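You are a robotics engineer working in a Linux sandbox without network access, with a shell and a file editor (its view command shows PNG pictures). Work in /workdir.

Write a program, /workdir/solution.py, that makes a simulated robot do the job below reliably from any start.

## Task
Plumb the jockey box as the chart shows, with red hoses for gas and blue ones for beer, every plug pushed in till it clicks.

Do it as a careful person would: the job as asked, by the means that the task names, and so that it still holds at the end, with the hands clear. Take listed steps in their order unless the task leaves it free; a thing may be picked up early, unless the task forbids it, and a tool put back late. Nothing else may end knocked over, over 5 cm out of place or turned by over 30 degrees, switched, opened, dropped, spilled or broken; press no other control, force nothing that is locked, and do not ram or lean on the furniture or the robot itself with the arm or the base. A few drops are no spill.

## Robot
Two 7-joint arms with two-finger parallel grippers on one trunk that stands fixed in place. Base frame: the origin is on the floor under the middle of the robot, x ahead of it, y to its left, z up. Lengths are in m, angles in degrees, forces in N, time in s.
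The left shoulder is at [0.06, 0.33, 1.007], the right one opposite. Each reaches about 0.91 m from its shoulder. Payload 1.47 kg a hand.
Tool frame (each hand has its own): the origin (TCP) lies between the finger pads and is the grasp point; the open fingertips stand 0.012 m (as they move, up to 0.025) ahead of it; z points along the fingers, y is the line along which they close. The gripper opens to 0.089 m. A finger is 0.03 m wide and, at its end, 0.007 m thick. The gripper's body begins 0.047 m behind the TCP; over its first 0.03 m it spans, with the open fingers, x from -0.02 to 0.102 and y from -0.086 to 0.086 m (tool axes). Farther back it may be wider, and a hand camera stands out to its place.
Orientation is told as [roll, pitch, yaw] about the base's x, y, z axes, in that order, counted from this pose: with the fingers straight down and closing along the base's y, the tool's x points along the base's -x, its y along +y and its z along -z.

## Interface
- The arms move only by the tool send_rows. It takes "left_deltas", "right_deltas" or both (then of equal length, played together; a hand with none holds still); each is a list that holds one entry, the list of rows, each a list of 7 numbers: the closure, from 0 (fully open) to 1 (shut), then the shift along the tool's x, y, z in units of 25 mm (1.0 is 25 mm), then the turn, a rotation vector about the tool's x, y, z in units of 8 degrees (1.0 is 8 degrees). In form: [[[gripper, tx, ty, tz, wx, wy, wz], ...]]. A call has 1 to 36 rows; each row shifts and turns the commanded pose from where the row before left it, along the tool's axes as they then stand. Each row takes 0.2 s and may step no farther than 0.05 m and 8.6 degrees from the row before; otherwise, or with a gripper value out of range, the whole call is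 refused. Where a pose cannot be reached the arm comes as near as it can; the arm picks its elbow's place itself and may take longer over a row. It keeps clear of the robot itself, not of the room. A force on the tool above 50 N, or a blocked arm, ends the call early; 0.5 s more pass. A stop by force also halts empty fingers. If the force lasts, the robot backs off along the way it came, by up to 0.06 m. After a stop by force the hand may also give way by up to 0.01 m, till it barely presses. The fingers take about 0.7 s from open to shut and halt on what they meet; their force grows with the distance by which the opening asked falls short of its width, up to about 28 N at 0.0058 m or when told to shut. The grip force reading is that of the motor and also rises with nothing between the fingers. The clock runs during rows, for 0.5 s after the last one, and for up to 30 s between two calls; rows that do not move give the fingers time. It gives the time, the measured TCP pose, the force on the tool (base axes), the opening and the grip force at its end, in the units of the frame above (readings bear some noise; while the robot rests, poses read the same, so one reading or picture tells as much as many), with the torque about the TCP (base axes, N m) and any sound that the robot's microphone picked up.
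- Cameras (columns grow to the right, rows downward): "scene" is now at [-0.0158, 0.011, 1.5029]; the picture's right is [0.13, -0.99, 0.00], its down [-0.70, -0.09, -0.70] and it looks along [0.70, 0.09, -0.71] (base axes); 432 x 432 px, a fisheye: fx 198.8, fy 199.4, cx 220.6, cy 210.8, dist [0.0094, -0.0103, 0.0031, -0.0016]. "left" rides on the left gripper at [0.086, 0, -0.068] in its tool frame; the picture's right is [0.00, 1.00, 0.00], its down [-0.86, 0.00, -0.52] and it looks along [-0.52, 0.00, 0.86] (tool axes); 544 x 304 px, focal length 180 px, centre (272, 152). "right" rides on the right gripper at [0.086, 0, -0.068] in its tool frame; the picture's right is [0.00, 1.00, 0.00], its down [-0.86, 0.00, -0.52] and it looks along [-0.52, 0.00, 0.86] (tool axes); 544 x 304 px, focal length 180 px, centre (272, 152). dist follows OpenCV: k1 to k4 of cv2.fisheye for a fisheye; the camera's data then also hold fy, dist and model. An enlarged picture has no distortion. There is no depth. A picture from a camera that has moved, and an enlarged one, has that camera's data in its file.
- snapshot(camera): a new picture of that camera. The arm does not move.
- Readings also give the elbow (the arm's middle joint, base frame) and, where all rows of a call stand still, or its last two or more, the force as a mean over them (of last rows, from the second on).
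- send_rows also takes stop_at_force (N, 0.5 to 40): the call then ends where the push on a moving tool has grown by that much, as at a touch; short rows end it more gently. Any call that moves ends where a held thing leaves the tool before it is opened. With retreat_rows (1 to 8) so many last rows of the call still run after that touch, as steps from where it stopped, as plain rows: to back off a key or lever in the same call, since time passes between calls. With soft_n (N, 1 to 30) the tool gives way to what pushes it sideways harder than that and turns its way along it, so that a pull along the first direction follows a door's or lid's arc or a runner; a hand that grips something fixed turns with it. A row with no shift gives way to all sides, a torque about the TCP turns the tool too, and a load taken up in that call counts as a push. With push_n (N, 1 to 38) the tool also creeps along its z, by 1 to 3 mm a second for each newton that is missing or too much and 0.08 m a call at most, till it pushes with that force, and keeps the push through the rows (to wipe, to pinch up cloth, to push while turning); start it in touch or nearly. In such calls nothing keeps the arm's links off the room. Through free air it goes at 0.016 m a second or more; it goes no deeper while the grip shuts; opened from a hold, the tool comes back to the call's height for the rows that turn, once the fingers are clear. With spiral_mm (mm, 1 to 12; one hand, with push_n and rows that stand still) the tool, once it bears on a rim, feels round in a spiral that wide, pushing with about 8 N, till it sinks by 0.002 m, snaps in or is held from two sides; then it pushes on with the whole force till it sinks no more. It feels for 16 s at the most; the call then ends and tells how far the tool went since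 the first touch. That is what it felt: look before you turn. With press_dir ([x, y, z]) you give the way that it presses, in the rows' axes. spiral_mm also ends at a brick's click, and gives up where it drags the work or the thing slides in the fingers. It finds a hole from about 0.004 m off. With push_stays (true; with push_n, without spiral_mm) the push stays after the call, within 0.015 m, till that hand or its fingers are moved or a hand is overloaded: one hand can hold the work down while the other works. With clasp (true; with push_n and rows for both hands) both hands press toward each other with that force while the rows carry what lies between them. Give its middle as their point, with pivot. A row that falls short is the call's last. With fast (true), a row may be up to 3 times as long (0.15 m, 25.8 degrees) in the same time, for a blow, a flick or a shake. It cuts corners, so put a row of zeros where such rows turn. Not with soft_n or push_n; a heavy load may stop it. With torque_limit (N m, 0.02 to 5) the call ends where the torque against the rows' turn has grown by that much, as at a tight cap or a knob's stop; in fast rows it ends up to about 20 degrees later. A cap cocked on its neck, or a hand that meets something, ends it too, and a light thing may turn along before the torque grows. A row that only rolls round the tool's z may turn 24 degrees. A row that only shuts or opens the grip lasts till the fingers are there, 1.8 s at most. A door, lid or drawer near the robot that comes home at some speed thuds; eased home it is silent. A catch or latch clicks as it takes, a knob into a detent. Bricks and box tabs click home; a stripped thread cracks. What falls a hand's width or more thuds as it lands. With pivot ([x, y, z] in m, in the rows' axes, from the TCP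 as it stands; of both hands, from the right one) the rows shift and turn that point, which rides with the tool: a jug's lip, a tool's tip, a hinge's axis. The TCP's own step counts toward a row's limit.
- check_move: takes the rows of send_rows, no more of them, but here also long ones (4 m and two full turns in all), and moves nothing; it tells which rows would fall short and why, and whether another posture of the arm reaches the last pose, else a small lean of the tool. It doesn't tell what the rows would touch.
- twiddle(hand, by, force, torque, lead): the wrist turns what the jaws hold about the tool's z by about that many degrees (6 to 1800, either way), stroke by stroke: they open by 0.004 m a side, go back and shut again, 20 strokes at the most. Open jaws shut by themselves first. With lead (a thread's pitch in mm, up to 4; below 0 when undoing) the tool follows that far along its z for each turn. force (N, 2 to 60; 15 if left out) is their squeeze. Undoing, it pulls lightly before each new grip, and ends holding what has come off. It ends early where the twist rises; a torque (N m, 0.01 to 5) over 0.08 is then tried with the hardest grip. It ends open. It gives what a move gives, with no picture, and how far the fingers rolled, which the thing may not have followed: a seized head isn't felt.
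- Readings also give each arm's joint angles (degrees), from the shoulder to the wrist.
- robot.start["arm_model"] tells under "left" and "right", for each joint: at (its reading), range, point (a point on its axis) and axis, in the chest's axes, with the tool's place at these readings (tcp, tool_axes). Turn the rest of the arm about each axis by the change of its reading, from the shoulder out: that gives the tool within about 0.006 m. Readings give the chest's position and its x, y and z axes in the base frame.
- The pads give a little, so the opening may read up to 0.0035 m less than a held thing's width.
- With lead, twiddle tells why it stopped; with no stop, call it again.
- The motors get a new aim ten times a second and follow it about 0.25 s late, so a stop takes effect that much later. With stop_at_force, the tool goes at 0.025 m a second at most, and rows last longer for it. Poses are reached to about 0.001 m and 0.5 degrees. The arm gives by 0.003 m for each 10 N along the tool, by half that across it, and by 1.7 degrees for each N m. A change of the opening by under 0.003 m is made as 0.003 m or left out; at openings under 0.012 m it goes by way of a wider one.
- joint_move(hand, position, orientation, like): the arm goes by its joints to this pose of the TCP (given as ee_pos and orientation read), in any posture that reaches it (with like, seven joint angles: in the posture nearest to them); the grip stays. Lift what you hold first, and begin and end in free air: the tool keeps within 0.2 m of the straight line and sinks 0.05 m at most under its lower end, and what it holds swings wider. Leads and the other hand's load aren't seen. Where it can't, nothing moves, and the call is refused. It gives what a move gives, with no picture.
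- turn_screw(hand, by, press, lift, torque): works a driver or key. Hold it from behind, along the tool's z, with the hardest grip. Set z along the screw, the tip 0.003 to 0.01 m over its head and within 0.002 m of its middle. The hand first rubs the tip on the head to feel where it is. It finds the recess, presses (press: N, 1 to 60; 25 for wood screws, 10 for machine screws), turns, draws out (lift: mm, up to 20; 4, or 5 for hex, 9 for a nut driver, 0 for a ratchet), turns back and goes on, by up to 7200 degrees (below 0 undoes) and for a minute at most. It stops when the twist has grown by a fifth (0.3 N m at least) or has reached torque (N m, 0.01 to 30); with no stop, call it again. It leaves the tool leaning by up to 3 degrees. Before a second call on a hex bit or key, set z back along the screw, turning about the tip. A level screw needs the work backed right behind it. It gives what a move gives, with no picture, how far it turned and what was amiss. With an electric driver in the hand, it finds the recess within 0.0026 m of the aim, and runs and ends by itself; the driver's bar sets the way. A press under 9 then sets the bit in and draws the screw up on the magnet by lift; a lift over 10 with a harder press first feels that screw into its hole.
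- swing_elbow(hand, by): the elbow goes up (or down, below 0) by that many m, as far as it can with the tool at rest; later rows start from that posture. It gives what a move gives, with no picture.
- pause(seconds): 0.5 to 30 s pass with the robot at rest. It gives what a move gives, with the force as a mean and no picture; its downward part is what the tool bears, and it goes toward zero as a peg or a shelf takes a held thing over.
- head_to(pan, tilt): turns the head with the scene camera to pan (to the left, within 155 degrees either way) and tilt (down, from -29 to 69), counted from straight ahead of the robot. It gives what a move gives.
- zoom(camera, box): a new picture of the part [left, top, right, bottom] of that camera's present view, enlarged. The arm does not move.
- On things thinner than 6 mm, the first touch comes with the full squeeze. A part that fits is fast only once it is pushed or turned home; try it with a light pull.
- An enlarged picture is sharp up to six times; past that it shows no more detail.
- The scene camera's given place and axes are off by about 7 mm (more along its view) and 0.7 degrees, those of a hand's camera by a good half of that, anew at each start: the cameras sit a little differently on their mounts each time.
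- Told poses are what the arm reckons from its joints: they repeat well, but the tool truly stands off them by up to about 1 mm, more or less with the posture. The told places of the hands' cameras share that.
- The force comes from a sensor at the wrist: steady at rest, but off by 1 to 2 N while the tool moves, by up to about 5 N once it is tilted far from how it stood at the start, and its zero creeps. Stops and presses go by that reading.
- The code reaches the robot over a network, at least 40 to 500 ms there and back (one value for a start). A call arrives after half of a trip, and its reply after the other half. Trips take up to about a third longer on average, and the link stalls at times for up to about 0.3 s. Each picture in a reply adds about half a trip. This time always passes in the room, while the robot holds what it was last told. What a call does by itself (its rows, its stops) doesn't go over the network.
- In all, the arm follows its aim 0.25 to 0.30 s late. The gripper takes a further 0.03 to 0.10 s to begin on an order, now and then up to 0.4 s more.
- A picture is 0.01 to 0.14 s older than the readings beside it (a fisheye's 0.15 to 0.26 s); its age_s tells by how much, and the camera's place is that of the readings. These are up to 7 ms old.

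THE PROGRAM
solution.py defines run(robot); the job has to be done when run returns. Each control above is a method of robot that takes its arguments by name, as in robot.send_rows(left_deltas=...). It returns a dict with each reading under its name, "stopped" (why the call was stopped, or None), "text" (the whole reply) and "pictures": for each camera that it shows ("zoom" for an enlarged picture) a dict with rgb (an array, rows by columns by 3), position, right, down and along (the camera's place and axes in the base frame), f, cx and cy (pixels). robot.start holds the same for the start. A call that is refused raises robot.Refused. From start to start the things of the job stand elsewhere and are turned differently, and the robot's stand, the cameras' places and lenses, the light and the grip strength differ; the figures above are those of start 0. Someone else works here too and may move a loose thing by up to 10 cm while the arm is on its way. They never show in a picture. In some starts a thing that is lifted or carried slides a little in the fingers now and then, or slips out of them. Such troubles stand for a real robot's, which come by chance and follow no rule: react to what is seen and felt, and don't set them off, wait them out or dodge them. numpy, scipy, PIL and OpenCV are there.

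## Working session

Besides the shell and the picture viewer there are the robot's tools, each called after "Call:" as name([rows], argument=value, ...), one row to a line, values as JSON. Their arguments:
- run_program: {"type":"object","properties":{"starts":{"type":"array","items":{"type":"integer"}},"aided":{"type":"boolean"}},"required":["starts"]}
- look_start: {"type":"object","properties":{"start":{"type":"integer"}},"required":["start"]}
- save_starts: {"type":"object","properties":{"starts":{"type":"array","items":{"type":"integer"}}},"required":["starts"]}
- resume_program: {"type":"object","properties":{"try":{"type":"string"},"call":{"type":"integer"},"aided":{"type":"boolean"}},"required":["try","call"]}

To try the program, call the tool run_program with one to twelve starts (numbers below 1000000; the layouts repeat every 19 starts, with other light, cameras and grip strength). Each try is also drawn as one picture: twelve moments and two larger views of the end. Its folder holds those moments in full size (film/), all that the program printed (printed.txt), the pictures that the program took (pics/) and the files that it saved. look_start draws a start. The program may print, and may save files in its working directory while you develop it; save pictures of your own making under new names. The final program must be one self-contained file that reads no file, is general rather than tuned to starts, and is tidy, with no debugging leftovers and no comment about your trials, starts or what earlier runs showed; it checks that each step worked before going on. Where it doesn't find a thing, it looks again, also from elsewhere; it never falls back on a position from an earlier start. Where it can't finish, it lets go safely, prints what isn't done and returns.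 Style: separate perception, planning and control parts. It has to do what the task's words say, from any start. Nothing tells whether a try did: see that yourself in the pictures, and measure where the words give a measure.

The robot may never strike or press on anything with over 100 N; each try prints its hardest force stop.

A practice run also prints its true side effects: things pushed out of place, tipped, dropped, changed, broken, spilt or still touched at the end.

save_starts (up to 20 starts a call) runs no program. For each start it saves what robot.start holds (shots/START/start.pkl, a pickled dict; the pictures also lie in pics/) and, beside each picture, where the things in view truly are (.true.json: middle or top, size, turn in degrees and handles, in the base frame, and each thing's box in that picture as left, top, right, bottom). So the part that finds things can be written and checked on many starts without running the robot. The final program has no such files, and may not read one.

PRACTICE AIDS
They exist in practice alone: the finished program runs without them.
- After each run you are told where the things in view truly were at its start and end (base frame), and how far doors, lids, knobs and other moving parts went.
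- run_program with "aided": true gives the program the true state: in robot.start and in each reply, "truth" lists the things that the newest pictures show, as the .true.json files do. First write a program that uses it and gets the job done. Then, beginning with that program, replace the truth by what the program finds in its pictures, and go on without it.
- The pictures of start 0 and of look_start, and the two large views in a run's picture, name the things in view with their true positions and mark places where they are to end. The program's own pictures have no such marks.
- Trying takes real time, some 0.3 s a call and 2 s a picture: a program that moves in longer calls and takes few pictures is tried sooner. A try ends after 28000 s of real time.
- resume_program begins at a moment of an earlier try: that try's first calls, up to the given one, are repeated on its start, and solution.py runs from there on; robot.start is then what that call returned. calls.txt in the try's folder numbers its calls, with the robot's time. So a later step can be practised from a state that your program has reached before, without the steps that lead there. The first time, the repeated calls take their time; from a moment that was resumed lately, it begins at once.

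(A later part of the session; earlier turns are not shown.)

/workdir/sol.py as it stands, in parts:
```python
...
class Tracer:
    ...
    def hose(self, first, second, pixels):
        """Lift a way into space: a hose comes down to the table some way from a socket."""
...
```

View /workdir/v/a.png

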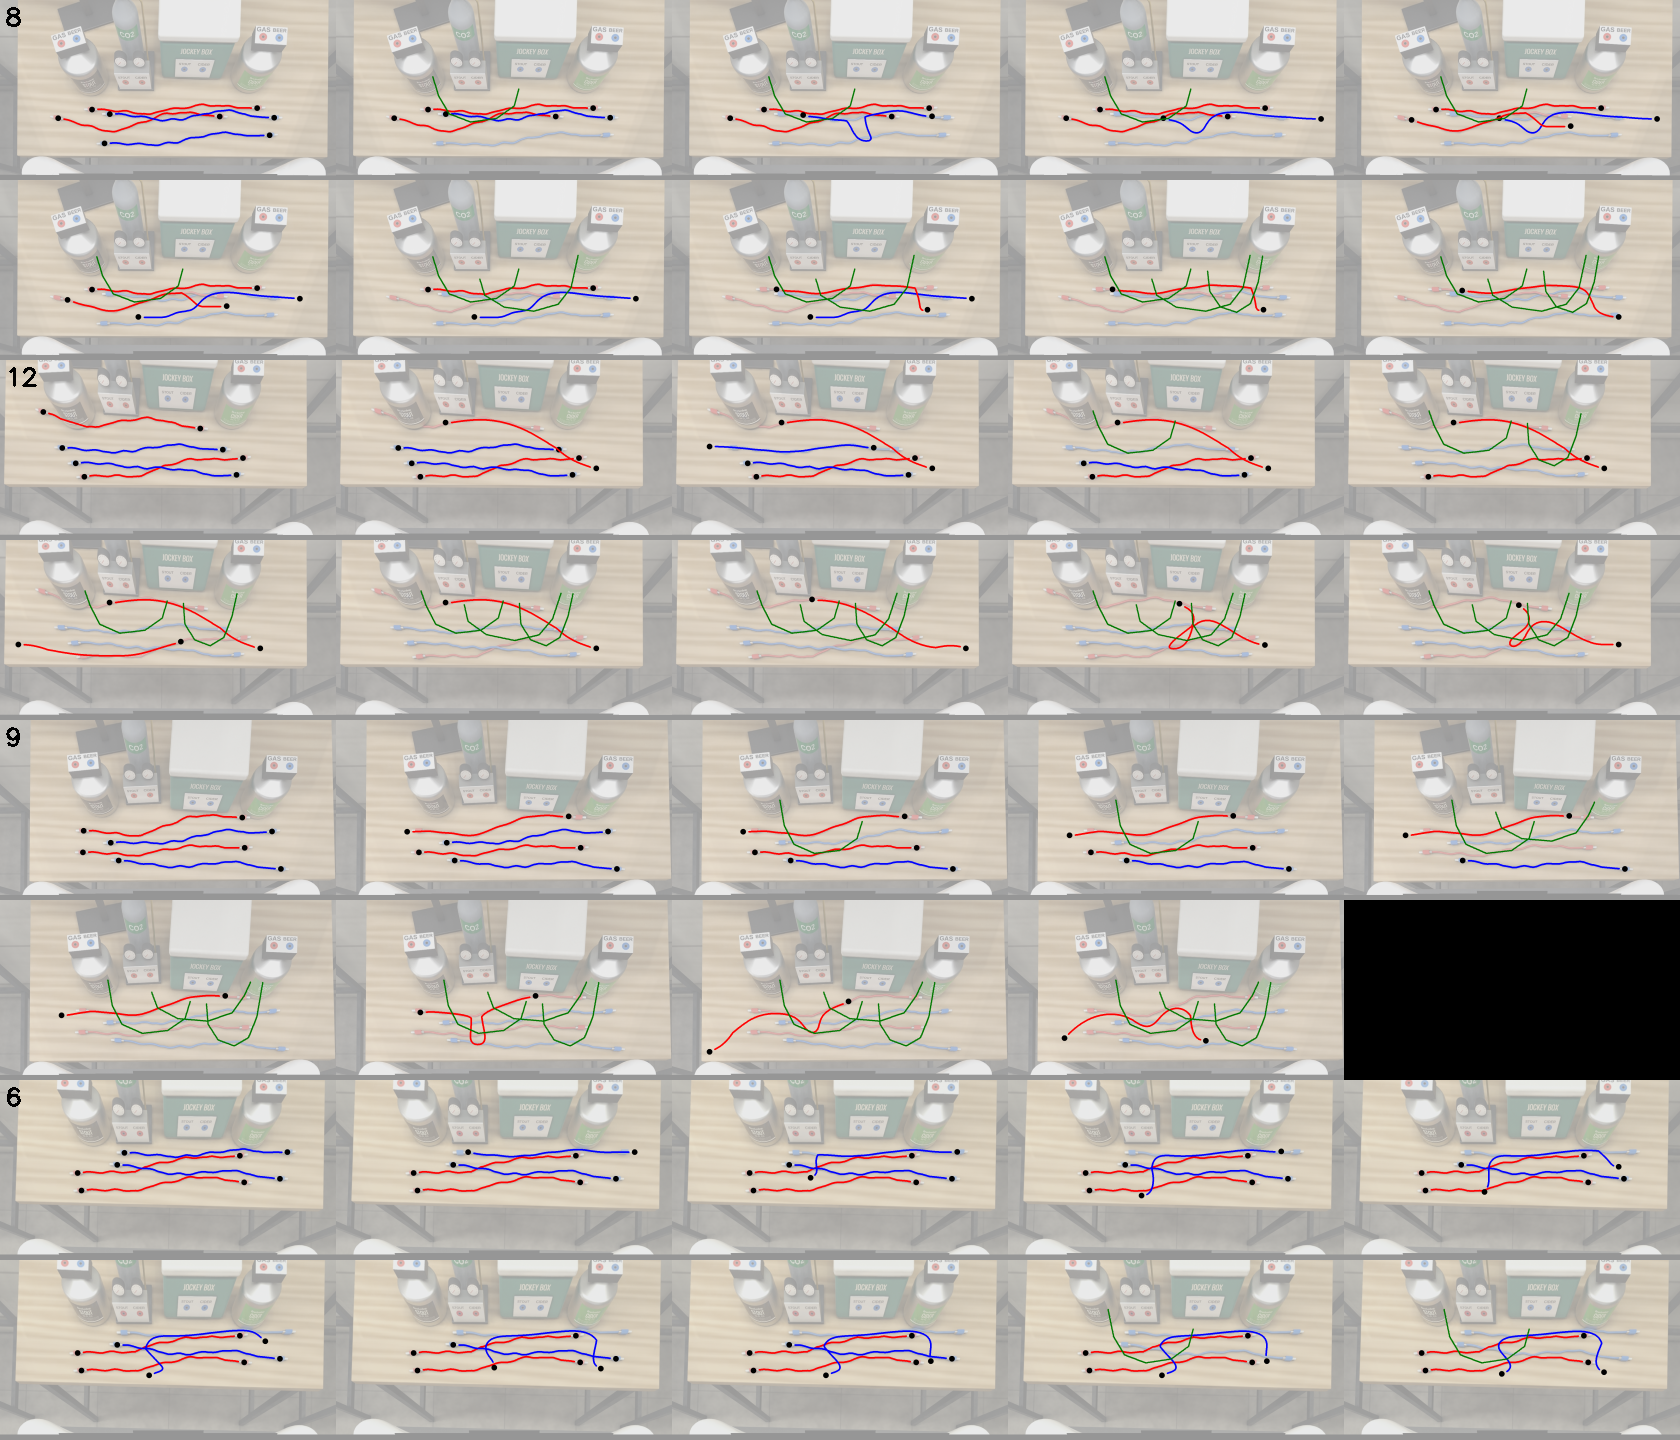

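```bash
cd /workdir && cat > t24.py <<'EOF'
import re,glob,numpy as np,sys
def hoses(l):
    out=[]
    for m in re.finditer(r"'([rb]) (P\([^)]*\)|none|S\([^)]*\))-(P\([^)]*\)|none|S\([^)]*\))",l):
        e=[np.array([float(x) for x in t[2:-1].split(',')][:3]) for t in m.groups()[1:] if t[0]=='P']
        if len(e)==2: out.append((m[1],sorted(e,key=lambda p:-p[1])))
    return out
rows=[]
for d in sorted(glob.glob(sys.argv[1])):
    L=[l for l in open(d+'/log.txt') if l.startswith(('SURVEY','PLAN','TROUBLE'))]
    for a,p,b in zip(L,L[1:],L[2:]):
        m=re.match(r'PLAN (\w) (\w)(?: hose([\d.]+))?\(([^)]*)\) o\d+ -> \(([^)]*)\)',p)
        if not m or not b.startswith('SURVEY'): continue
        g=[float(x) for x in re.findall(r'-?[\d.]+',m[4])[:3]]; t=[float(x) for x in m[5].split(',')]; beh=float(m[3] or 0); flip='flip' in p
        A=[h for c,h in hoses(a) if c==m[2]]; B=[h for c,h in hoses(b) if c==m[2]]
        if not A or len(A)!=len(B): continue
        left=np.sin(np.radians(g[2]+180*flip))>0; i=0 if left else 1
        h=min(A,key=lambda h:abs(np.linalg.norm(h[i][:2]-g[:2])-beh-0.019)+0.5*abs(h[i][0]-g[0]))
        o=[x for x in A if x is not h]
        n=max(B,key=lambda x:sum(np.linalg.norm(x[k][:2]-o[0][k][:2]) for k in (0,1))) if o else B[0]
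        s=1 if left else -1
        f=lambda v:f'{100*v[0]:3.0f},{100*v[1]*s:3.0f}'
        rows.append((beh,f"b{beh*100:2.0f} hand {f(np.array(t[:2])-g[:2])} near {f(n[i]-h[i])} yaw {s*h[i][2]:4.0f}>{(s*(t[2]+180*flip))%360:3.0f}={s*n[i][2]:4.0f} far {f(n[1-i]-h[1-i])}"))
rows=[r for b,r in sorted(rows) if b>0 or abs(float(r.split('hand')[1].split(',')[0]))>3 or abs(float(r.split(',')[1].split()[0]))>7]
for i in range(0,len(rows),2): print(' | '.join(rows[i:i+2]))
EOF
python t24.py 'runs/028*'
```

```text
b 0 hand   0, 14 near   0, 14 yaw   91> 90=  90 far   0, 14 | b 0 hand   0, 15 near   1, 16 yaw   90> 90=  88 far  -6, 13
b 0 hand   0, 17 near   0, 17 yaw  101> 90=  91 far   4, 12 | b 0 hand   1, 10 near   1, 10 yaw   91> 90=  92 far  -2, 10
b 0 hand   2,  9 near  47,-41 yaw   47>110= 159 far   0,  0 | b 0 hand   2, 14 near   2, 14 yaw   94> 90=  91 far   0, 13
b 0 hand   4, 14 near   5, 14 yaw  134> 90=  91 far  -3,  0 | b 0 hand   5,  1 near   5,  1 yaw   54> 50=  52 far   1,  2
b 0 hand   7,  0 near   6,  0 yaw   52> 50=  50 far   2,  3 | b 0 hand  -1,  8 near   0,  8 yaw  100> 90=  92 far  -2,  0
b 0 hand  -1, 14 near  -1, 14 yaw   88> 90=  91 far  -3, 13 | b 0 hand  -3, 12 near  -2, 12 yaw   87> 90=  90 far   0, 13
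b 0 hand  -3,-61 near  43,-29 yaw   98>210=  64 far -45,-35 | b 0 hand  -4, 13 near  -4, 13 yaw  100> 90=  91 far  -3, 13
b 0 hand  -5,  4 near  -5,  4 yaw   90> 90=  92 far   0,  4 | b 0 hand  -5, 15 near  -5, 15 yaw   93> 90=  93 far  -1, 15
b 0 hand  -5, 16 near  -5, 16 yaw   70> 90=  96 far  -1, 13 | b 0 hand  -5, 27 near  -5, 27 yaw   92> 90=  91 far  -6, 27
b 0 hand  -6, -0 near  -6, -0 yaw   87> 90=  95 far   0, -0 | b 0 hand  -7,  3 near  -8,  3 yaw   92>110= 110 far   0,  3
b 0 hand  -7,  4 near  -7,  4 yaw   91> 90=  92 far  -1,  4 | b 0 hand  -7,-26 near -12,-13 yaw   93>210= 142 far -34,-63
b 0 hand  -7,-27 near  38,-89 yaw   90>170= 111 far   8, -6 | b 0 hand  -8, 29 near  -8, 29 yaw   97> 90=  93 far  -5, 30
b 0 hand  -9,  2 near  -9,  2 yaw   91>110= 110 far   0,  4 | b 0 hand  11, 19 near  11, 19 yaw   63> 70=  71 far -13,  7
b 0 hand  27,  0 near  27, -1 yaw   93> 70=  67 far   1,  9 | b 0 hand -13, -3 near -14, -3 yaw   95>110= 114 far   0, -1
b 0 hand -15,  9 near -15,  9 yaw   86> 90=  96 far   1, 11 | b 0 hand -15, 23 near -16, 23 yaw   93> 90=  98 far  -5, 24
b 0 hand -16,  2 near -17,  3 yaw   66> 90=  97 far   0,  1 | b 4 hand   3, 26 near   8, 30 yaw  142> 90=  98 far  34, 63
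b 4 hand   7,  4 near   9,  6 yaw  133>110= 114 far   2, -1 | b 4 hand  -5,  0 near  -5,  0 yaw  101>110= 108 far   0, -1
b 4 hand -10, 26 near  -8, 26 yaw   96> 90=  88 far  -4, 26 | b 9 hand   2,  8 near   2,  9 yaw   79> 90=  82 far   1,  8
b 9 hand -13,  2 near -22,  2 yaw   73>110= 129 far  -1,  8 | b10 hand  -8, -0 near  -1,  1 yaw   60> 90=  52 far   1,  1
b12 hand   1, 16 near  -9, 22 yaw   36> 90=  93 far  32, 69 | b12 hand  -6,  4 near   6,  4 yaw  110> 90=  73 far   1,  1
b12 hand  -7,  3 near   7,  2 yaw   84> 90=  60 far   8,  1 | b13 hand  -1,  8 near -10, 10 yaw   52> 90=  93 far  -1,  9
b17 hand  -3,  7 near  -2,  7 yaw  100> 90=  95 far  -2,  8 | b17 hand  -5,  6 near  -4,  6 yaw  103>110=  90 far  -2,  7
b18 hand  -3,  9 near  -8, 10 yaw   76> 90=  87 far  -3,  4 | b21 hand  -2,  9 near   4,  7 yaw   60> 90=  55 far  -1,  9
b21 hand  -3,  8 near  -2,  4 yaw   30> 90=  12 far  -1,  8 | b24 hand  -7, 10 near   9,  0 yaw  107>110=  36 far   2,  9
b24 hand  -8,  6 near   5, -2 yaw   75>110=  50 far  -4,  8 | b27 hand  -7,  8 near   2,  4 yaw   75> 70=  52 far   1,  5
b27 hand -11, -1 near   4, -8 yaw   82> 90=  65 far   0,  9 | b32 hand  -8, 27 near   1, 25 yaw   86> 90=  73 far  -5, 27
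b32 hand -10, -4 near  -2, -5 yaw   87> 90=  76 far  -2,  1 | b33 hand   3, 23 near   7,  5 yaw   71> 90=  23 far  -2, 26
```

```bash
cd /workdir && ls && wc -l src/*.py && cat mk.py && cat ed.py
```

```text
arches.pkl
armdev.py
br.py
common.py
dev.py
devtail.py
ds.py
e1.py
e2.py
e3.py
ed.py
exp.py
exp1.py
heldset.pkl
lib0.py
mk.py
mont.py
pics
pv.py
rd.py
runs
scm.py
sg.py
shots
sm.py
sol.py
solution.py
src
src_v1
src_v2
src_v3
st.py
start0
svm.py
t1.py
t10.py
t11.py
t12.py
t13.py
t14.py
t15.py
t16.py
t17.py
t18.py
t19.py
t2.py
t20.py
t21.py
t22.py
t23.py
t24.py
t3.py
t4.py
t5.py
t6.py
t7.py
t8.py
t9.py
v
viz.py
x1.py
    88 src/0_head.py
   399 src/1_perception.py
   312 src/2_hoses.py
    80 src/3_bench.py
   206 src/4_model.py
   523 src/5_plans.py
   195 src/6_control.py
   375 src/7_job.py
  2178 total
import glob,sys,re
# mk.py [final|dev|<extra file>]: join the parts
mode=sys.argv[1] if len(sys.argv)>1 else 'dev'
src=''.join(open(f).read() for f in sorted(glob.glob('/workdir/src/*.py')))
open('/workdir/sol.py','w').write(src+open('/workdir/devtail.py').read())
if mode=='final':
    src=''.join(l for l in src.splitlines(True) if '#DEV' not in l)
    open('/workdir/solution.py','w').write(src.rstrip()+'\n')
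elif mode!='lib':
    extra=open('/workdir/devtail.py').read()
    if mode!='dev': extra+=open(mode).read()
    open('/workdir/solution.py','w').write(src+extra)
def sub(f,a,b,n=1):
    s=open(f).read(); assert s.count(a)==n,(f,a,s.count(a)); open(f,'w').write(s.replace(a,b))
def cut(f,a,z,b):
    s=open(f).read(); i=s.index(a); j=s.index(z,i) if z else len(s); open(f,'w').write(s[:i]+b+s[j:])
H,P,O,B,M,L,C,J=['/workdir/src/'+n for n in ('0_head.py','1_perception.py','2_hoses.py','3_bench.py','4_model.py','5_plans.py','6_control.py','7_job.py')]
```

```bash
cd /workdir && cat src/0*.py src/1*.py
```

```text
"""Plumb the jockey box: regulator -red- keg GAS and keg BEER -blue- jockey box, for stout and cider.

The file has four parts: perception (pictures to sockets, plugs and hoses), planning (what to
take, with which hand, along which way), control (moves and force work) and the job itself.
All lengths are in metres and all places in the robot's base frame.
"""
import itertools
from contextlib import contextmanager, suppress
from dataclasses import dataclass, field, replace

import cv2
import numpy as np
from scipy import ndimage, optimize, sparse
from scipy.sparse import csgraph
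from scipy.spatial import cKDTree
from scipy.spatial.transform import Rotation

HANDS = ("left", "right")
SIDE = {"left": 1.0, "right": -1.0}
COLOURS = ("red", "blue")
DRINKS = ("stout", "cider")
UP = np.array([0.0, 0.0, 1.0])
NOTHING = np.zeros((0, 3))

# A plug along its axis, counted from the front face of its body.
STEM_END, BODY_END, FERRULE_END = 0.016, -0.030, -0.039
BODY_RADIUS, FERRULE_RADIUS = 0.0085, 0.0055
HOLD_DISTANCE = -0.019
HOSE_RADIUS, HOSE_LENGTH = 0.004, 0.650

# For each kind of fixture: the colours of its two sockets, their spacing and their height.
KINDS = {
    "regulator": (("red", "red"), 0.064, 0.052),
    "box": (("blue", "blue"), 0.070, 0.060),
    "keg": (("red", "blue"), 0.052, 0.166),
}
# Their shapes as blocks: front and rear (counted from the sockets), width and height.
BLOCKS = {"regulator": [(0.0, 0.16, 0.15, 0.135), (0.018, 0.16, 0.15, 0.27)], "box": [(0.0, 0.35, 0.26, 0.27)]}
RING_RADIUS = 0.013
KEG_RADIUS = 0.073
# The block on a keg's top: how deep it is, and how far its middle lies behind the sockets.
KEG_BLOCK_DEPTH, KEG_BLOCK_OFFSET = 0.057, 0.0065


class Trouble(Exception):
    """A step did not work out; the robot is free to try again."""


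def unit(v):
    v = np.asarray(v, float)
    return v / (np.linalg.norm(v, axis=-1, keepdims=True) + 1e-12)


def heading(angle):
    """The level unit vector at this angle from straight ahead, or one for each of many."""
    return np.stack([np.cos(angle), np.sin(angle), np.zeros_like(angle)], -1)


def bearing(v):
    return float(np.arctan2(v[1], v[0]))


def wrap(angle):
    return (angle + np.pi) % (2 * np.pi) - np.pi


def turn(rotvec):
    return Rotation.from_rotvec(rotvec).as_matrix()


def rotvec_of(matrix):
    return Rotation.from_matrix(matrix).as_rotvec()


def arc_lengths(points):
    return np.r_[0.0, np.cumsum(np.linalg.norm(np.diff(points, axis=0), axis=1))]


def resampled(points, step):
    """Points along this line, evenly spaced by at most `step`."""
    run = arc_lengths(points)
    even = np.linspace(0, run[-1], int(run[-1] / step) + 2)
    return np.column_stack([np.interp(even, run, column) for column in np.transpose(points)])


def ramp(x, low, high):
    return np.clip((x - low) / (high - low), 0.0, 1.0)


# ======================================================================================
# Perception
# ======================================================================================

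@dataclass
class View:
    """A pinhole picture; the columns of `axes` are its right, down and along directions."""
    rgb: np.ndarray
    position: np.ndarray
    axes: np.ndarray
    f: float
    centre: np.ndarray

    @classmethod
    def of(cls, picture):
        axes = np.column_stack([picture["right"], picture["down"], picture["along"]])
        return cls(picture["rgb"], np.array(picture["position"], float),
                   Rotation.from_matrix(axes).as_matrix(), picture["f"],
                   np.array([picture["cx"], picture["cy"]]) - 0.5)

    def corrected(self, offset):
        """The same picture with the camera shifted and turned on its mount."""
        return View(self.rgb, self.position + self.axes @ offset[:3], self.axes @ turn(offset[3:]),
                    self.f, self.centre)

    def project(self, points):
        local = (np.asarray(points) - self.position) @ self.axes
        return self.centre + self.f * local[..., :2] / np.maximum(local[..., 2:], 1e-3)

    def ray(self, pixels):
        flat = (np.asarray(pixels, float) - self.centre) / self.f
        return unit(np.concatenate([flat, np.ones_like(flat[..., :1])], -1) @ self.axes.T)

    def on_plane(self, pixels, point, normal):
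        ray = self.ray(pixels)
        return self.position + ray * (((point - self.position) @ normal) / (ray @ normal))[..., None]

    def at_height(self, pixels, height):
        return self.on_plane(pixels, height * UP, UP)


def sample(image, pixels):
    """The image's values at these (column, row) places; zero outside of it."""
    pixels = np.asarray(pixels)
    return ndimage.map_coordinates(image, [pixels[..., 1], pixels[..., 0]], order=1, mode="constant")


def top_view(views, height, x_range, y_range, step):
    """Join pictures from one place into a map of the level plane at this height (ahead is up)."""
    position = views[0].position
    shape = (int((x_range[1] - x_range[0]) / step), int((y_range[1] - y_range[0]) / step))
    top = View(None, position, np.array([[0.0, -1, 0], [-1, 0, 0], [0, 0, -1]]),
               (position[2] - height) / step,
               np.array([y_range[1] - position[1], x_range[1] - position[0]]) / step)
    total, weight = np.zeros(shape + (3,), np.float32), np.full(shape, 1e-6, np.float32)

    def lens(view):
        return np.array([[view.f, 0, view.centre[0]], [0, view.f, view.centre[1]], [0, 0, 1]])

    for view in views:
        mapping = lens(view) @ view.axes.T @ top.axes @ np.linalg.inv(lens(top))
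        inside = np.pad(np.ones(np.subtract(view.rgb.shape[:2], 2), np.uint8), 1)
        fade = np.minimum(cv2.distanceTransform(inside, cv2.DIST_C, 3), 12)
        flags = cv2.INTER_LINEAR | cv2.WARP_INVERSE_MAP
        share = cv2.warpPerspective(fade, mapping, shape[::-1], flags=flags)
        total += share[..., None] * cv2.warpPerspective(view.rgb, mapping, shape[::-1], flags=flags)
        weight += share
    top.rgb = (total / weight[..., None]).astype(np.uint8)
    return top


def channels(rgb):
    return np.moveaxis(cv2.GaussianBlur(rgb.astype(np.float32), (0, 0), 0.7) + 10, -1, 0)


def colour_map(rgb, colour):
    """How surely each pixel has the colour of the red or the blue parts, from 0 to 1."""
    r, g, b = channels(rgb)
    if colour == "red":
        return ramp(np.log(r / g) - np.abs(np.log(g / b)), 0.15, 0.55) * ramp(r - g, 15, 40)
    return ramp(np.log(b / r), 0.15, 0.55) * ramp(np.log(b / g), 0.05, 0.25) * ramp(b - r, 10, 35)


def white_map(rgb, table_colour):
    """How surely each pixel has the pale grey of a plug's stem rather than the table's colour."""
    r, g, b = channels(rgb)
    table = np.asarray(table_colour, float) + 10
    paler = np.log(b / r) - np.log(table[2] / table[0])
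    coloured = colour_map(rgb, "red") + colour_map(rgb, "blue")
    return ramp(paler, 0.12, 0.32) * ramp(g / table[1], 0.35, 0.6) * (1 - np.minimum(coloured, 1))


# ---- Sockets and fixtures ------------------------------------------------------------

@dataclass
class Ring:
    colour: str
    pixel: np.ndarray
    width: float


def find_rings(view):
    """The free sockets in a picture: coloured discs with a dark hole in the middle."""
    rings = []
    for colour in COLOURS:
        level = colour_map(view.rgb, colour)
        r, g, b = channels(view.rgb)
        chroma = r - g if colour == "red" else b - r
        outlines, _ = cv2.findContours((level > 0.5).astype(np.uint8), cv2.RETR_CCOMP, cv2.CHAIN_APPROX_NONE)
        for outline in outlines:
            if len(outline) < 24 or cv2.contourArea(outline, True) > 0:
                continue
            middle, sizes, angle = cv2.fitEllipse(outline)
            if not 0.3 * max(sizes) < min(sizes) or not max(sizes) < 200:
                continue
            spin = turn([0, 0, np.radians(angle)])[:2, :2]

            def radius(pixels):
                return np.linalg.norm((pixels - middle) @ spin / (np.array(sizes) / 2), axis=-1)

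            if np.percentile(np.abs(radius(outline[:, 0]) - 1), 90) > 0.05 + 1.2 / min(sizes):
                continue
            span = np.arange(-int(max(sizes) / 2), int(max(sizes) / 2) + 1)
            pixels = np.round(middle) + np.stack(np.meshgrid(span, span), -1).reshape(-1, 2)
            away, value = radius(pixels), sample(chroma, pixels)
            band, core = value[(away > 0.6) & (away < 0.85)], value[away < 0.25]
            if not len(core) or np.mean(core) > 0.55 * np.median(band) or np.percentile(band, 10) < 0.5 * np.median(band):
                continue
            hole = ramp(value / np.median(band), 0.85, 0.35) * (away < 0.7)
            rings.append(Ring(colour, hole @ pixels / hole.sum(), max(sizes) + 1))
    return rings


@dataclass(eq=False)
class Fixture:
    """A keg, the regulator or the jockey box, placed by its two sockets."""
    kind: str
    points: np.ndarray
    drinks: tuple = ()

    @property
    def colours(self):
        return KINDS[self.kind][0]

    @property
    def middle(self):
        return self.points.mean(0)

    @property
    def back(self):
        """The level direction from its front to its back."""
        return unit(np.cross(self.points[0] - self.points[1], UP))

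    @property
    def inward(self):
        """The direction in which a plug goes in."""
        return -UP if self.kind == "keg" else self.back


def find_fixtures(view):
    """Pair the rings up into fixtures; the table's height follows from the rings' spacing."""
    rings = find_rings(view)
    best = None
    for table in np.arange(0.55, 0.95, 0.004):
        pairs = []
        for kind, (colours, spacing, height) in KINDS.items():
            for pair in itertools.permutations(rings, 2):
                if (pair[0].colour, pair[1].colour) != colours:
                    continue
                points = view.at_height([ring.pixel for ring in pair], table + height)
                error = np.linalg.norm(points[0] - points[1]) / spacing - 1
                if abs(error) < 0.1 and (kind == "keg" or points[0, 1] > points[1, 1]):
                    pairs.append((error ** 2, Fixture(kind, points)))
        cost = sum(error - 0.01 for error, _ in pairs)
        if best is None or cost < best[0]:
            best = (cost, table, [fixture for _, fixture in pairs])
    return best[2], best[1]


def match_rings(view, rings, fixture, wanted, reach):
    """The pixels of these sockets of a fixture, which may stand off by `reach`; None if not seen."""
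    points = fixture.points[wanted]
    scale = view.f / max((points.mean(0) - view.position) @ view.axes[:, 2], 1e-3)
    choices = [[ring.pixel for ring in rings if ring.colour == fixture.colours[index]
                and 0.7 < ring.width / (2 * RING_RADIUS * scale) < 1.9] for index in wanted]
    best, least = None, 1.0
    for pixels in itertools.product(*choices):
        errors = (pixels - view.project(points)) / scale
        misfit = max(np.linalg.norm(errors.mean(0)) / reach, np.linalg.norm(errors[0] - errors[-1]) / (0.004 + 0.3 * reach))
        if misfit < least:
            best, least = np.array(pixels), misfit
    return best


def locate_ring(view, point, normal, colour, reach):
    """Where in its panel a ring truly lies, even if partly hidden, and how well it shows."""
    step, across = 0.0004, unit(np.cross(normal, view.axes[:, 1]))
    directions = np.array([across, np.cross(normal, across)]) * step
    inner, outer = int((RING_RADIUS + 0.003) / step), int((RING_RADIUS + 0.003 + reach) / step)
    grid = np.stack(np.meshgrid(*[np.arange(-outer, outer + 1)] * 2), -1)
    level = sample(colour_map(view.rgb, colour), view.project(point + grid @ directions))
    radius = step * np.hypot(*np.meshgrid(*[np.arange(-inner, inner + 1)] * 2))
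    zones = (radius < 0.0046, (radius > 0.0052) & (radius < RING_RADIUS), (radius > RING_RADIUS) & (radius < RING_RADIUS + 0.003))
    pattern = sum(weight * zone / zone.sum() for weight, zone in zip((-0.6, 1.0, -0.7), zones))
    fit = cv2.matchTemplate(level.astype(np.float32), pattern.astype(np.float32), cv2.TM_CCORR)
    best = np.argwhere(fit > fit.max() - 0.02).mean(0)[::-1]
    return point + (best - (outer - inner)) @ directions, float(fit.max())


def adjust(sightings, fixtures):
    """Find the sockets and how each camera sits on its mount, from rings seen in many pictures.

    A sighting is (camera, view, fixture, pixels). The fixtures are moved to the best places;
    the cameras' offsets are returned.
    """
    cameras = ("scene",) + HANDS
    spread = np.array([[0.008] * 3 + [0.012] * 3] + [[0.004] * 3 + [0.007] * 3] * 2).ravel()
    first = np.array([fixture.points for fixture in fixtures])

    def errors(x):
        offsets = dict(zip(cameras, (x[:18] * spread).reshape(3, 6)))
        points = first + 0.03 * x[18:].reshape(first.shape)
        out = [0.7 * x, (points[:, 0, 2] - points[:, 1, 2]) / 0.002]
        for camera, view, fixture, pixels in sightings:
            view, pair = view.corrected(offsets[camera]), points[fixtures.index(fixture)]
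            depth = (pair.mean(0) - view.position) @ view.axes[:, 2]
            out.append(((view.project(pair) - pixels) / view.f * depth / 0.0007).ravel())
        return np.concatenate(out)

    x = optimize.least_squares(errors, np.zeros(18 + first.size), loss="soft_l1", max_nfev=60).x
    for fixture, points in zip(fixtures, first + 0.03 * x[18:].reshape(first.shape)):
        fixture.points = points
    return dict(zip(cameras, (x[:18] * spread).reshape(3, 6)))


def lettering(ink):
    """A word's ink, cut to its extent and brought to a fixed size and contrast."""
    rows, columns = np.flatnonzero(ink.mean(1) > 0.08), np.flatnonzero(ink.mean(0) > 0.05)
    if not len(rows) or not len(columns):
        return np.zeros(16 * 72)
    word = cv2.resize(ink[rows[0]:rows[-1] + 1, columns[0]:columns[-1] + 1], (72, 16), interpolation=cv2.INTER_AREA)
    word = cv2.GaussianBlur(word, (0, 0), 1.0).ravel()
    return unit(word - word.mean())


def reads_cider(view, fixture, index):
    """Positive where the word over this socket is CIDER, negative where it is STOUT."""
    right = np.cross(fixture.back, UP)
    across, above = np.meshgrid(np.arange(-0.029, 0.029, 0.0004), np.arange(0.036, 0.015, -0.0004))
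    points = fixture.points[index] + across[..., None] * right + above[..., None] * UP
    patch = sample(view.rgb.mean(-1).astype(np.float32), view.project(points))
    seen = lettering(ramp(patch / max(np.percentile(patch, 80), 1), 0.85, 0.45).astype(np.float32))
    scores = []
    for word in ("CIDER", "STOUT"):
        ink = np.zeros((80, 260), np.uint8)
        cv2.putText(ink, word, (10, 60), cv2.FONT_HERSHEY_SIMPLEX, 2, 255, 7)
        scores.append(seen @ lettering(ink.astype(np.float32) / 255))
    return scores[0] - scores[1]


def greenness(view, keg):
    """The share of green on a keg's label; the chart and the labels show cider in green."""
    facing = bearing(view.position - keg.middle)
    points = [keg.middle + KEG_RADIUS * heading(facing + angle) - depth * UP
              for angle in np.linspace(-0.7, 0.7, 15) for depth in np.linspace(0.085, 0.145, 8)]
    r, g, b = (sample(channel, view.project(points)) for channel in channels(view.rgb))
    return float(np.mean((g > 1.1 * r) & (g > 1.3 * b)))


# ---- The table and the plugs ---------------------------------------------------------

def find_table(top, height, fixtures):
    """The table's colour and its outline (a convex polygon)."""
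    front = np.mean([fixture.middle for fixture in fixtures], 0)
    spots = np.array([[front[0] - x, front[1] + y, height]
                      for x in np.linspace(0.08, 0.2, 10) for y in np.linspace(-0.3, 0.3, 30)])
    r, g, b = channels(top.rgb)
    colour = np.array([np.median(sample(channel, top.project(spots))) for channel in (r, g, b)])
    like = (np.abs(np.log(b / r * colour[0] / colour[2])) < 0.2) & (g > 0.6 * colour[1])
    like = cv2.morphologyEx(like.astype(np.uint8), cv2.MORPH_OPEN, np.ones((9, 9)))
    like = cv2.morphologyEx(like, cv2.MORPH_CLOSE, np.ones((25, 25)))
    outlines, _ = cv2.findContours(like, cv2.RETR_EXTERNAL, cv2.CHAIN_APPROX_SIMPLE)
    hull = cv2.approxPolyDP(cv2.convexHull(max(outlines, key=cv2.contourArea)), 2, True)[:, 0]
    return colour - 10, top.at_height(hull, height)[:, :2]


@dataclass(eq=False)
class Plug:
    """A loose plug: the middle of its body's front face and the direction of its stem."""
    colour: str
    face: np.ndarray
    axis: np.ndarray
    score: float = 0.0

    def at(self, distance):
        return self.face + distance * self.axis


def plug_pattern():
    """Points on and by a lying plug, as (along, across, up) from the middle of its face."""
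    def patch(along, across, up):
        return np.array(list(itertools.product(along, across, [up])))

    body_run = np.linspace(BODY_END + 0.004, -0.003, 6)
    return {
        "core": patch(np.r_[BODY_END + 0.002, body_run, -0.001], [-0.002, 0.002], BODY_RADIUS),
        "flank": patch(body_run, [-0.0068, 0.0068], 0.001),
        "beside": patch(body_run, [-0.0135, 0.0135], 0.0),
        "stem": patch(np.linspace(0.006, STEM_END - 0.002, 5), [-0.0015, 0.0015], 0.003),
        "ferrule": patch([BODY_END - 0.004, BODY_END - 0.006], [-0.002, 0, 0.002], FERRULE_RADIUS),
        "hose": patch(np.linspace(FERRULE_END - 0.016, FERRULE_END - 0.005, 4), [-0.0012, 0.0012], 0.001),
    }


def find_plugs(top, table, colour, table_colour):
    """The lying plugs of one colour in a top view, the clearest first."""
    level, white = colour_map(top.rgb, colour), white_map(top.rgb, table_colour)
    height, pattern = table + BODY_RADIUS, plug_pattern()
    step = (top.position[2] - height) / top.f

    def score(poses):
        x, y, cos, sin = poses[:, :1], poses[:, 1:2], np.cos(poses[:, 2:]), np.sin(poses[:, 2:])

        def mean(image, part):
            along, across, up = (pattern[part] - [BODY_END / 2, 0, 0]).T
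            points = np.broadcast_arrays(x + along * cos - across * sin, y + along * sin + across * cos, height + up)
            return sample(image, top.project(np.stack(points, -1))).mean(1)

        return (0.2 * mean(level, "core") + 0.25 * mean(level, "flank") - 0.1 * mean(level, "beside")
                + 0.25 * mean(white, "stem") + 0.15 * (1 - mean(level, "ferrule")) + 0.15 * mean(level, "hose"))

    size = int(0.013 / step) | 1
    thick = cv2.blur(level, (size, size)) > 0.8
    stride = max(1, round(0.002 / step))
    spots = top.at_height(np.argwhere(thick[::stride, ::stride])[:, ::-1] * stride, height)[:, :2]
    if not len(spots):
        return []
    angles = np.radians(np.arange(0, 360, 15))
    poses = np.column_stack([np.repeat(spots, len(angles), 0), np.tile(angles, len(spots))])
    scores, plugs = score(poses), []
    nudges = np.array(list(itertools.product((0, -1, 1), repeat=3))) * [0.001, 0.001, 0.06]
    while scores.max() > 0.6 and len(plugs) < 20:
        pose = poses[scores.argmax()]
        scores[(np.linalg.norm(poses[:, :2] - pose[:2], axis=1) < 0.014) & (np.cos(poses[:, 2] - pose[2]) > -0.5)] = 0
        for scale in (1, 1, 1, 0.5, 0.5):
            near = pose + scale * nudges
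            pose = near[score(near).argmax()]
        near = pose + np.array(list(itertools.product(np.linspace(-1, 1, 7), repeat=3))) * [0.003, 0.003, 0.15]
        pose = np.average(near, axis=0, weights=np.exp(60 * score(near)))
        axis = heading(pose[2])
        plugs.append(Plug(colour, np.r_[pose[:2], height] - BODY_END / 2 * axis, axis, float(score(pose[None])[0])))
    plugs.sort(key=lambda plug: -plug.score)
    return [plug for i, plug in enumerate(plugs)
            if all(np.linalg.norm(plug.at(BODY_END / 2) - other.at(BODY_END / 2)) > 0.014 for other in plugs[:i])]


def plug_arc(along, radius, span, flats=False):
    """Points over the top of a round or an eight-sided part of a plug, as (along, across, up)."""
    angles = np.radians(np.linspace(-span, span, 13))
    radius = radius / np.cos((angles + np.pi / 8) % (np.pi / 4) - np.pi / 8) ** flats
    return np.column_stack([np.full(13, along), radius * np.sin(angles), radius * np.cos(angles)])


def find_held_plug(view, colour, middle, axes):
    """How a plug between the fingers is off from lying along axes[:, 0] with its middle here.

    Gives its shift along these axes, its tilt (tip down) and how well it shows.
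    """
    picture = cv2.GaussianBlur(np.log(view.rgb.astype(np.float32) + 15), (0, 0), 0.8)
    slope = np.sqrt(sum(cv2.Sobel(picture, -1, *order, scale=0.125) ** 2 for order in ((0, 1), (1, 0))).sum(-1))
    edges, level = slope / (slope + 0.08), colour_map(view.rgb, colour)
    edges -= cv2.GaussianBlur(edges, (0, 0), 6)
    outline = np.vstack([plug_arc(-0.001, BODY_RADIUS, 50, True)] * 2
                        + [plug_arc(BODY_END + 0.0044, BODY_RADIUS, 50, True), plug_arc(BODY_END, 0.00755, 65, True),
                           plug_arc(BODY_END, 0.00505, 85), plug_arc(FERRULE_END, 0.00505, 95), plug_arc(FERRULE_END, 0.0035, 85)])
    coloured = np.vstack([plug_arc(BODY_END, 0.0065, 70), plug_arc(FERRULE_END, 0.0025, 80), plug_arc(-0.004, 0.008, 40)])
    plain = np.vstack([plug_arc(BODY_END - 0.004, 0.005, 25), plug_arc(0, 0.0102, 40)])
    spread = np.array([0.004, 0.0015, 0.004, 0.2])

    def score(offsets, sharp):
        frames = axes @ Rotation.from_euler("y", offsets[:, 3]).as_matrix()

        def mean(image, points):
            points = np.einsum("nij,pj->npi", frames, points - [BODY_END / 2, 0, 0])
            return sample(image, view.project((middle + offsets[:, :3] @ axes.T)[:, None] + points)).mean(1)

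        return (mean(sharp, outline) + 0.1 * (mean(level, coloured) - mean(level, plain))
                - 0.003 * np.sum((offsets / spread) ** 2, axis=1) - 0.01 * (offsets[:, 2] / 0.005) ** 4
                - 0.006 * np.log1p((offsets[:, 0] / 0.001) ** 2))

    chance = np.random.default_rng(0)
    offsets = chance.normal(size=(20000, 4)) * spread
    for blur in (2.5, 2.0, 1.5, 1.0, 0.7, 0.5, 0.5):
        scores = score(offsets, cv2.GaussianBlur(edges, (0, 0), blur))
        best = offsets[np.argsort(-scores)[:60]]
        offsets = np.vstack([best, best[chance.integers(60, size=2000)]
                             + 0.6 * (best[chance.integers(60, size=2000)] - best[chance.integers(60, size=2000)])])
    return best[0, :3], best[0, 3], float(scores.max())
```

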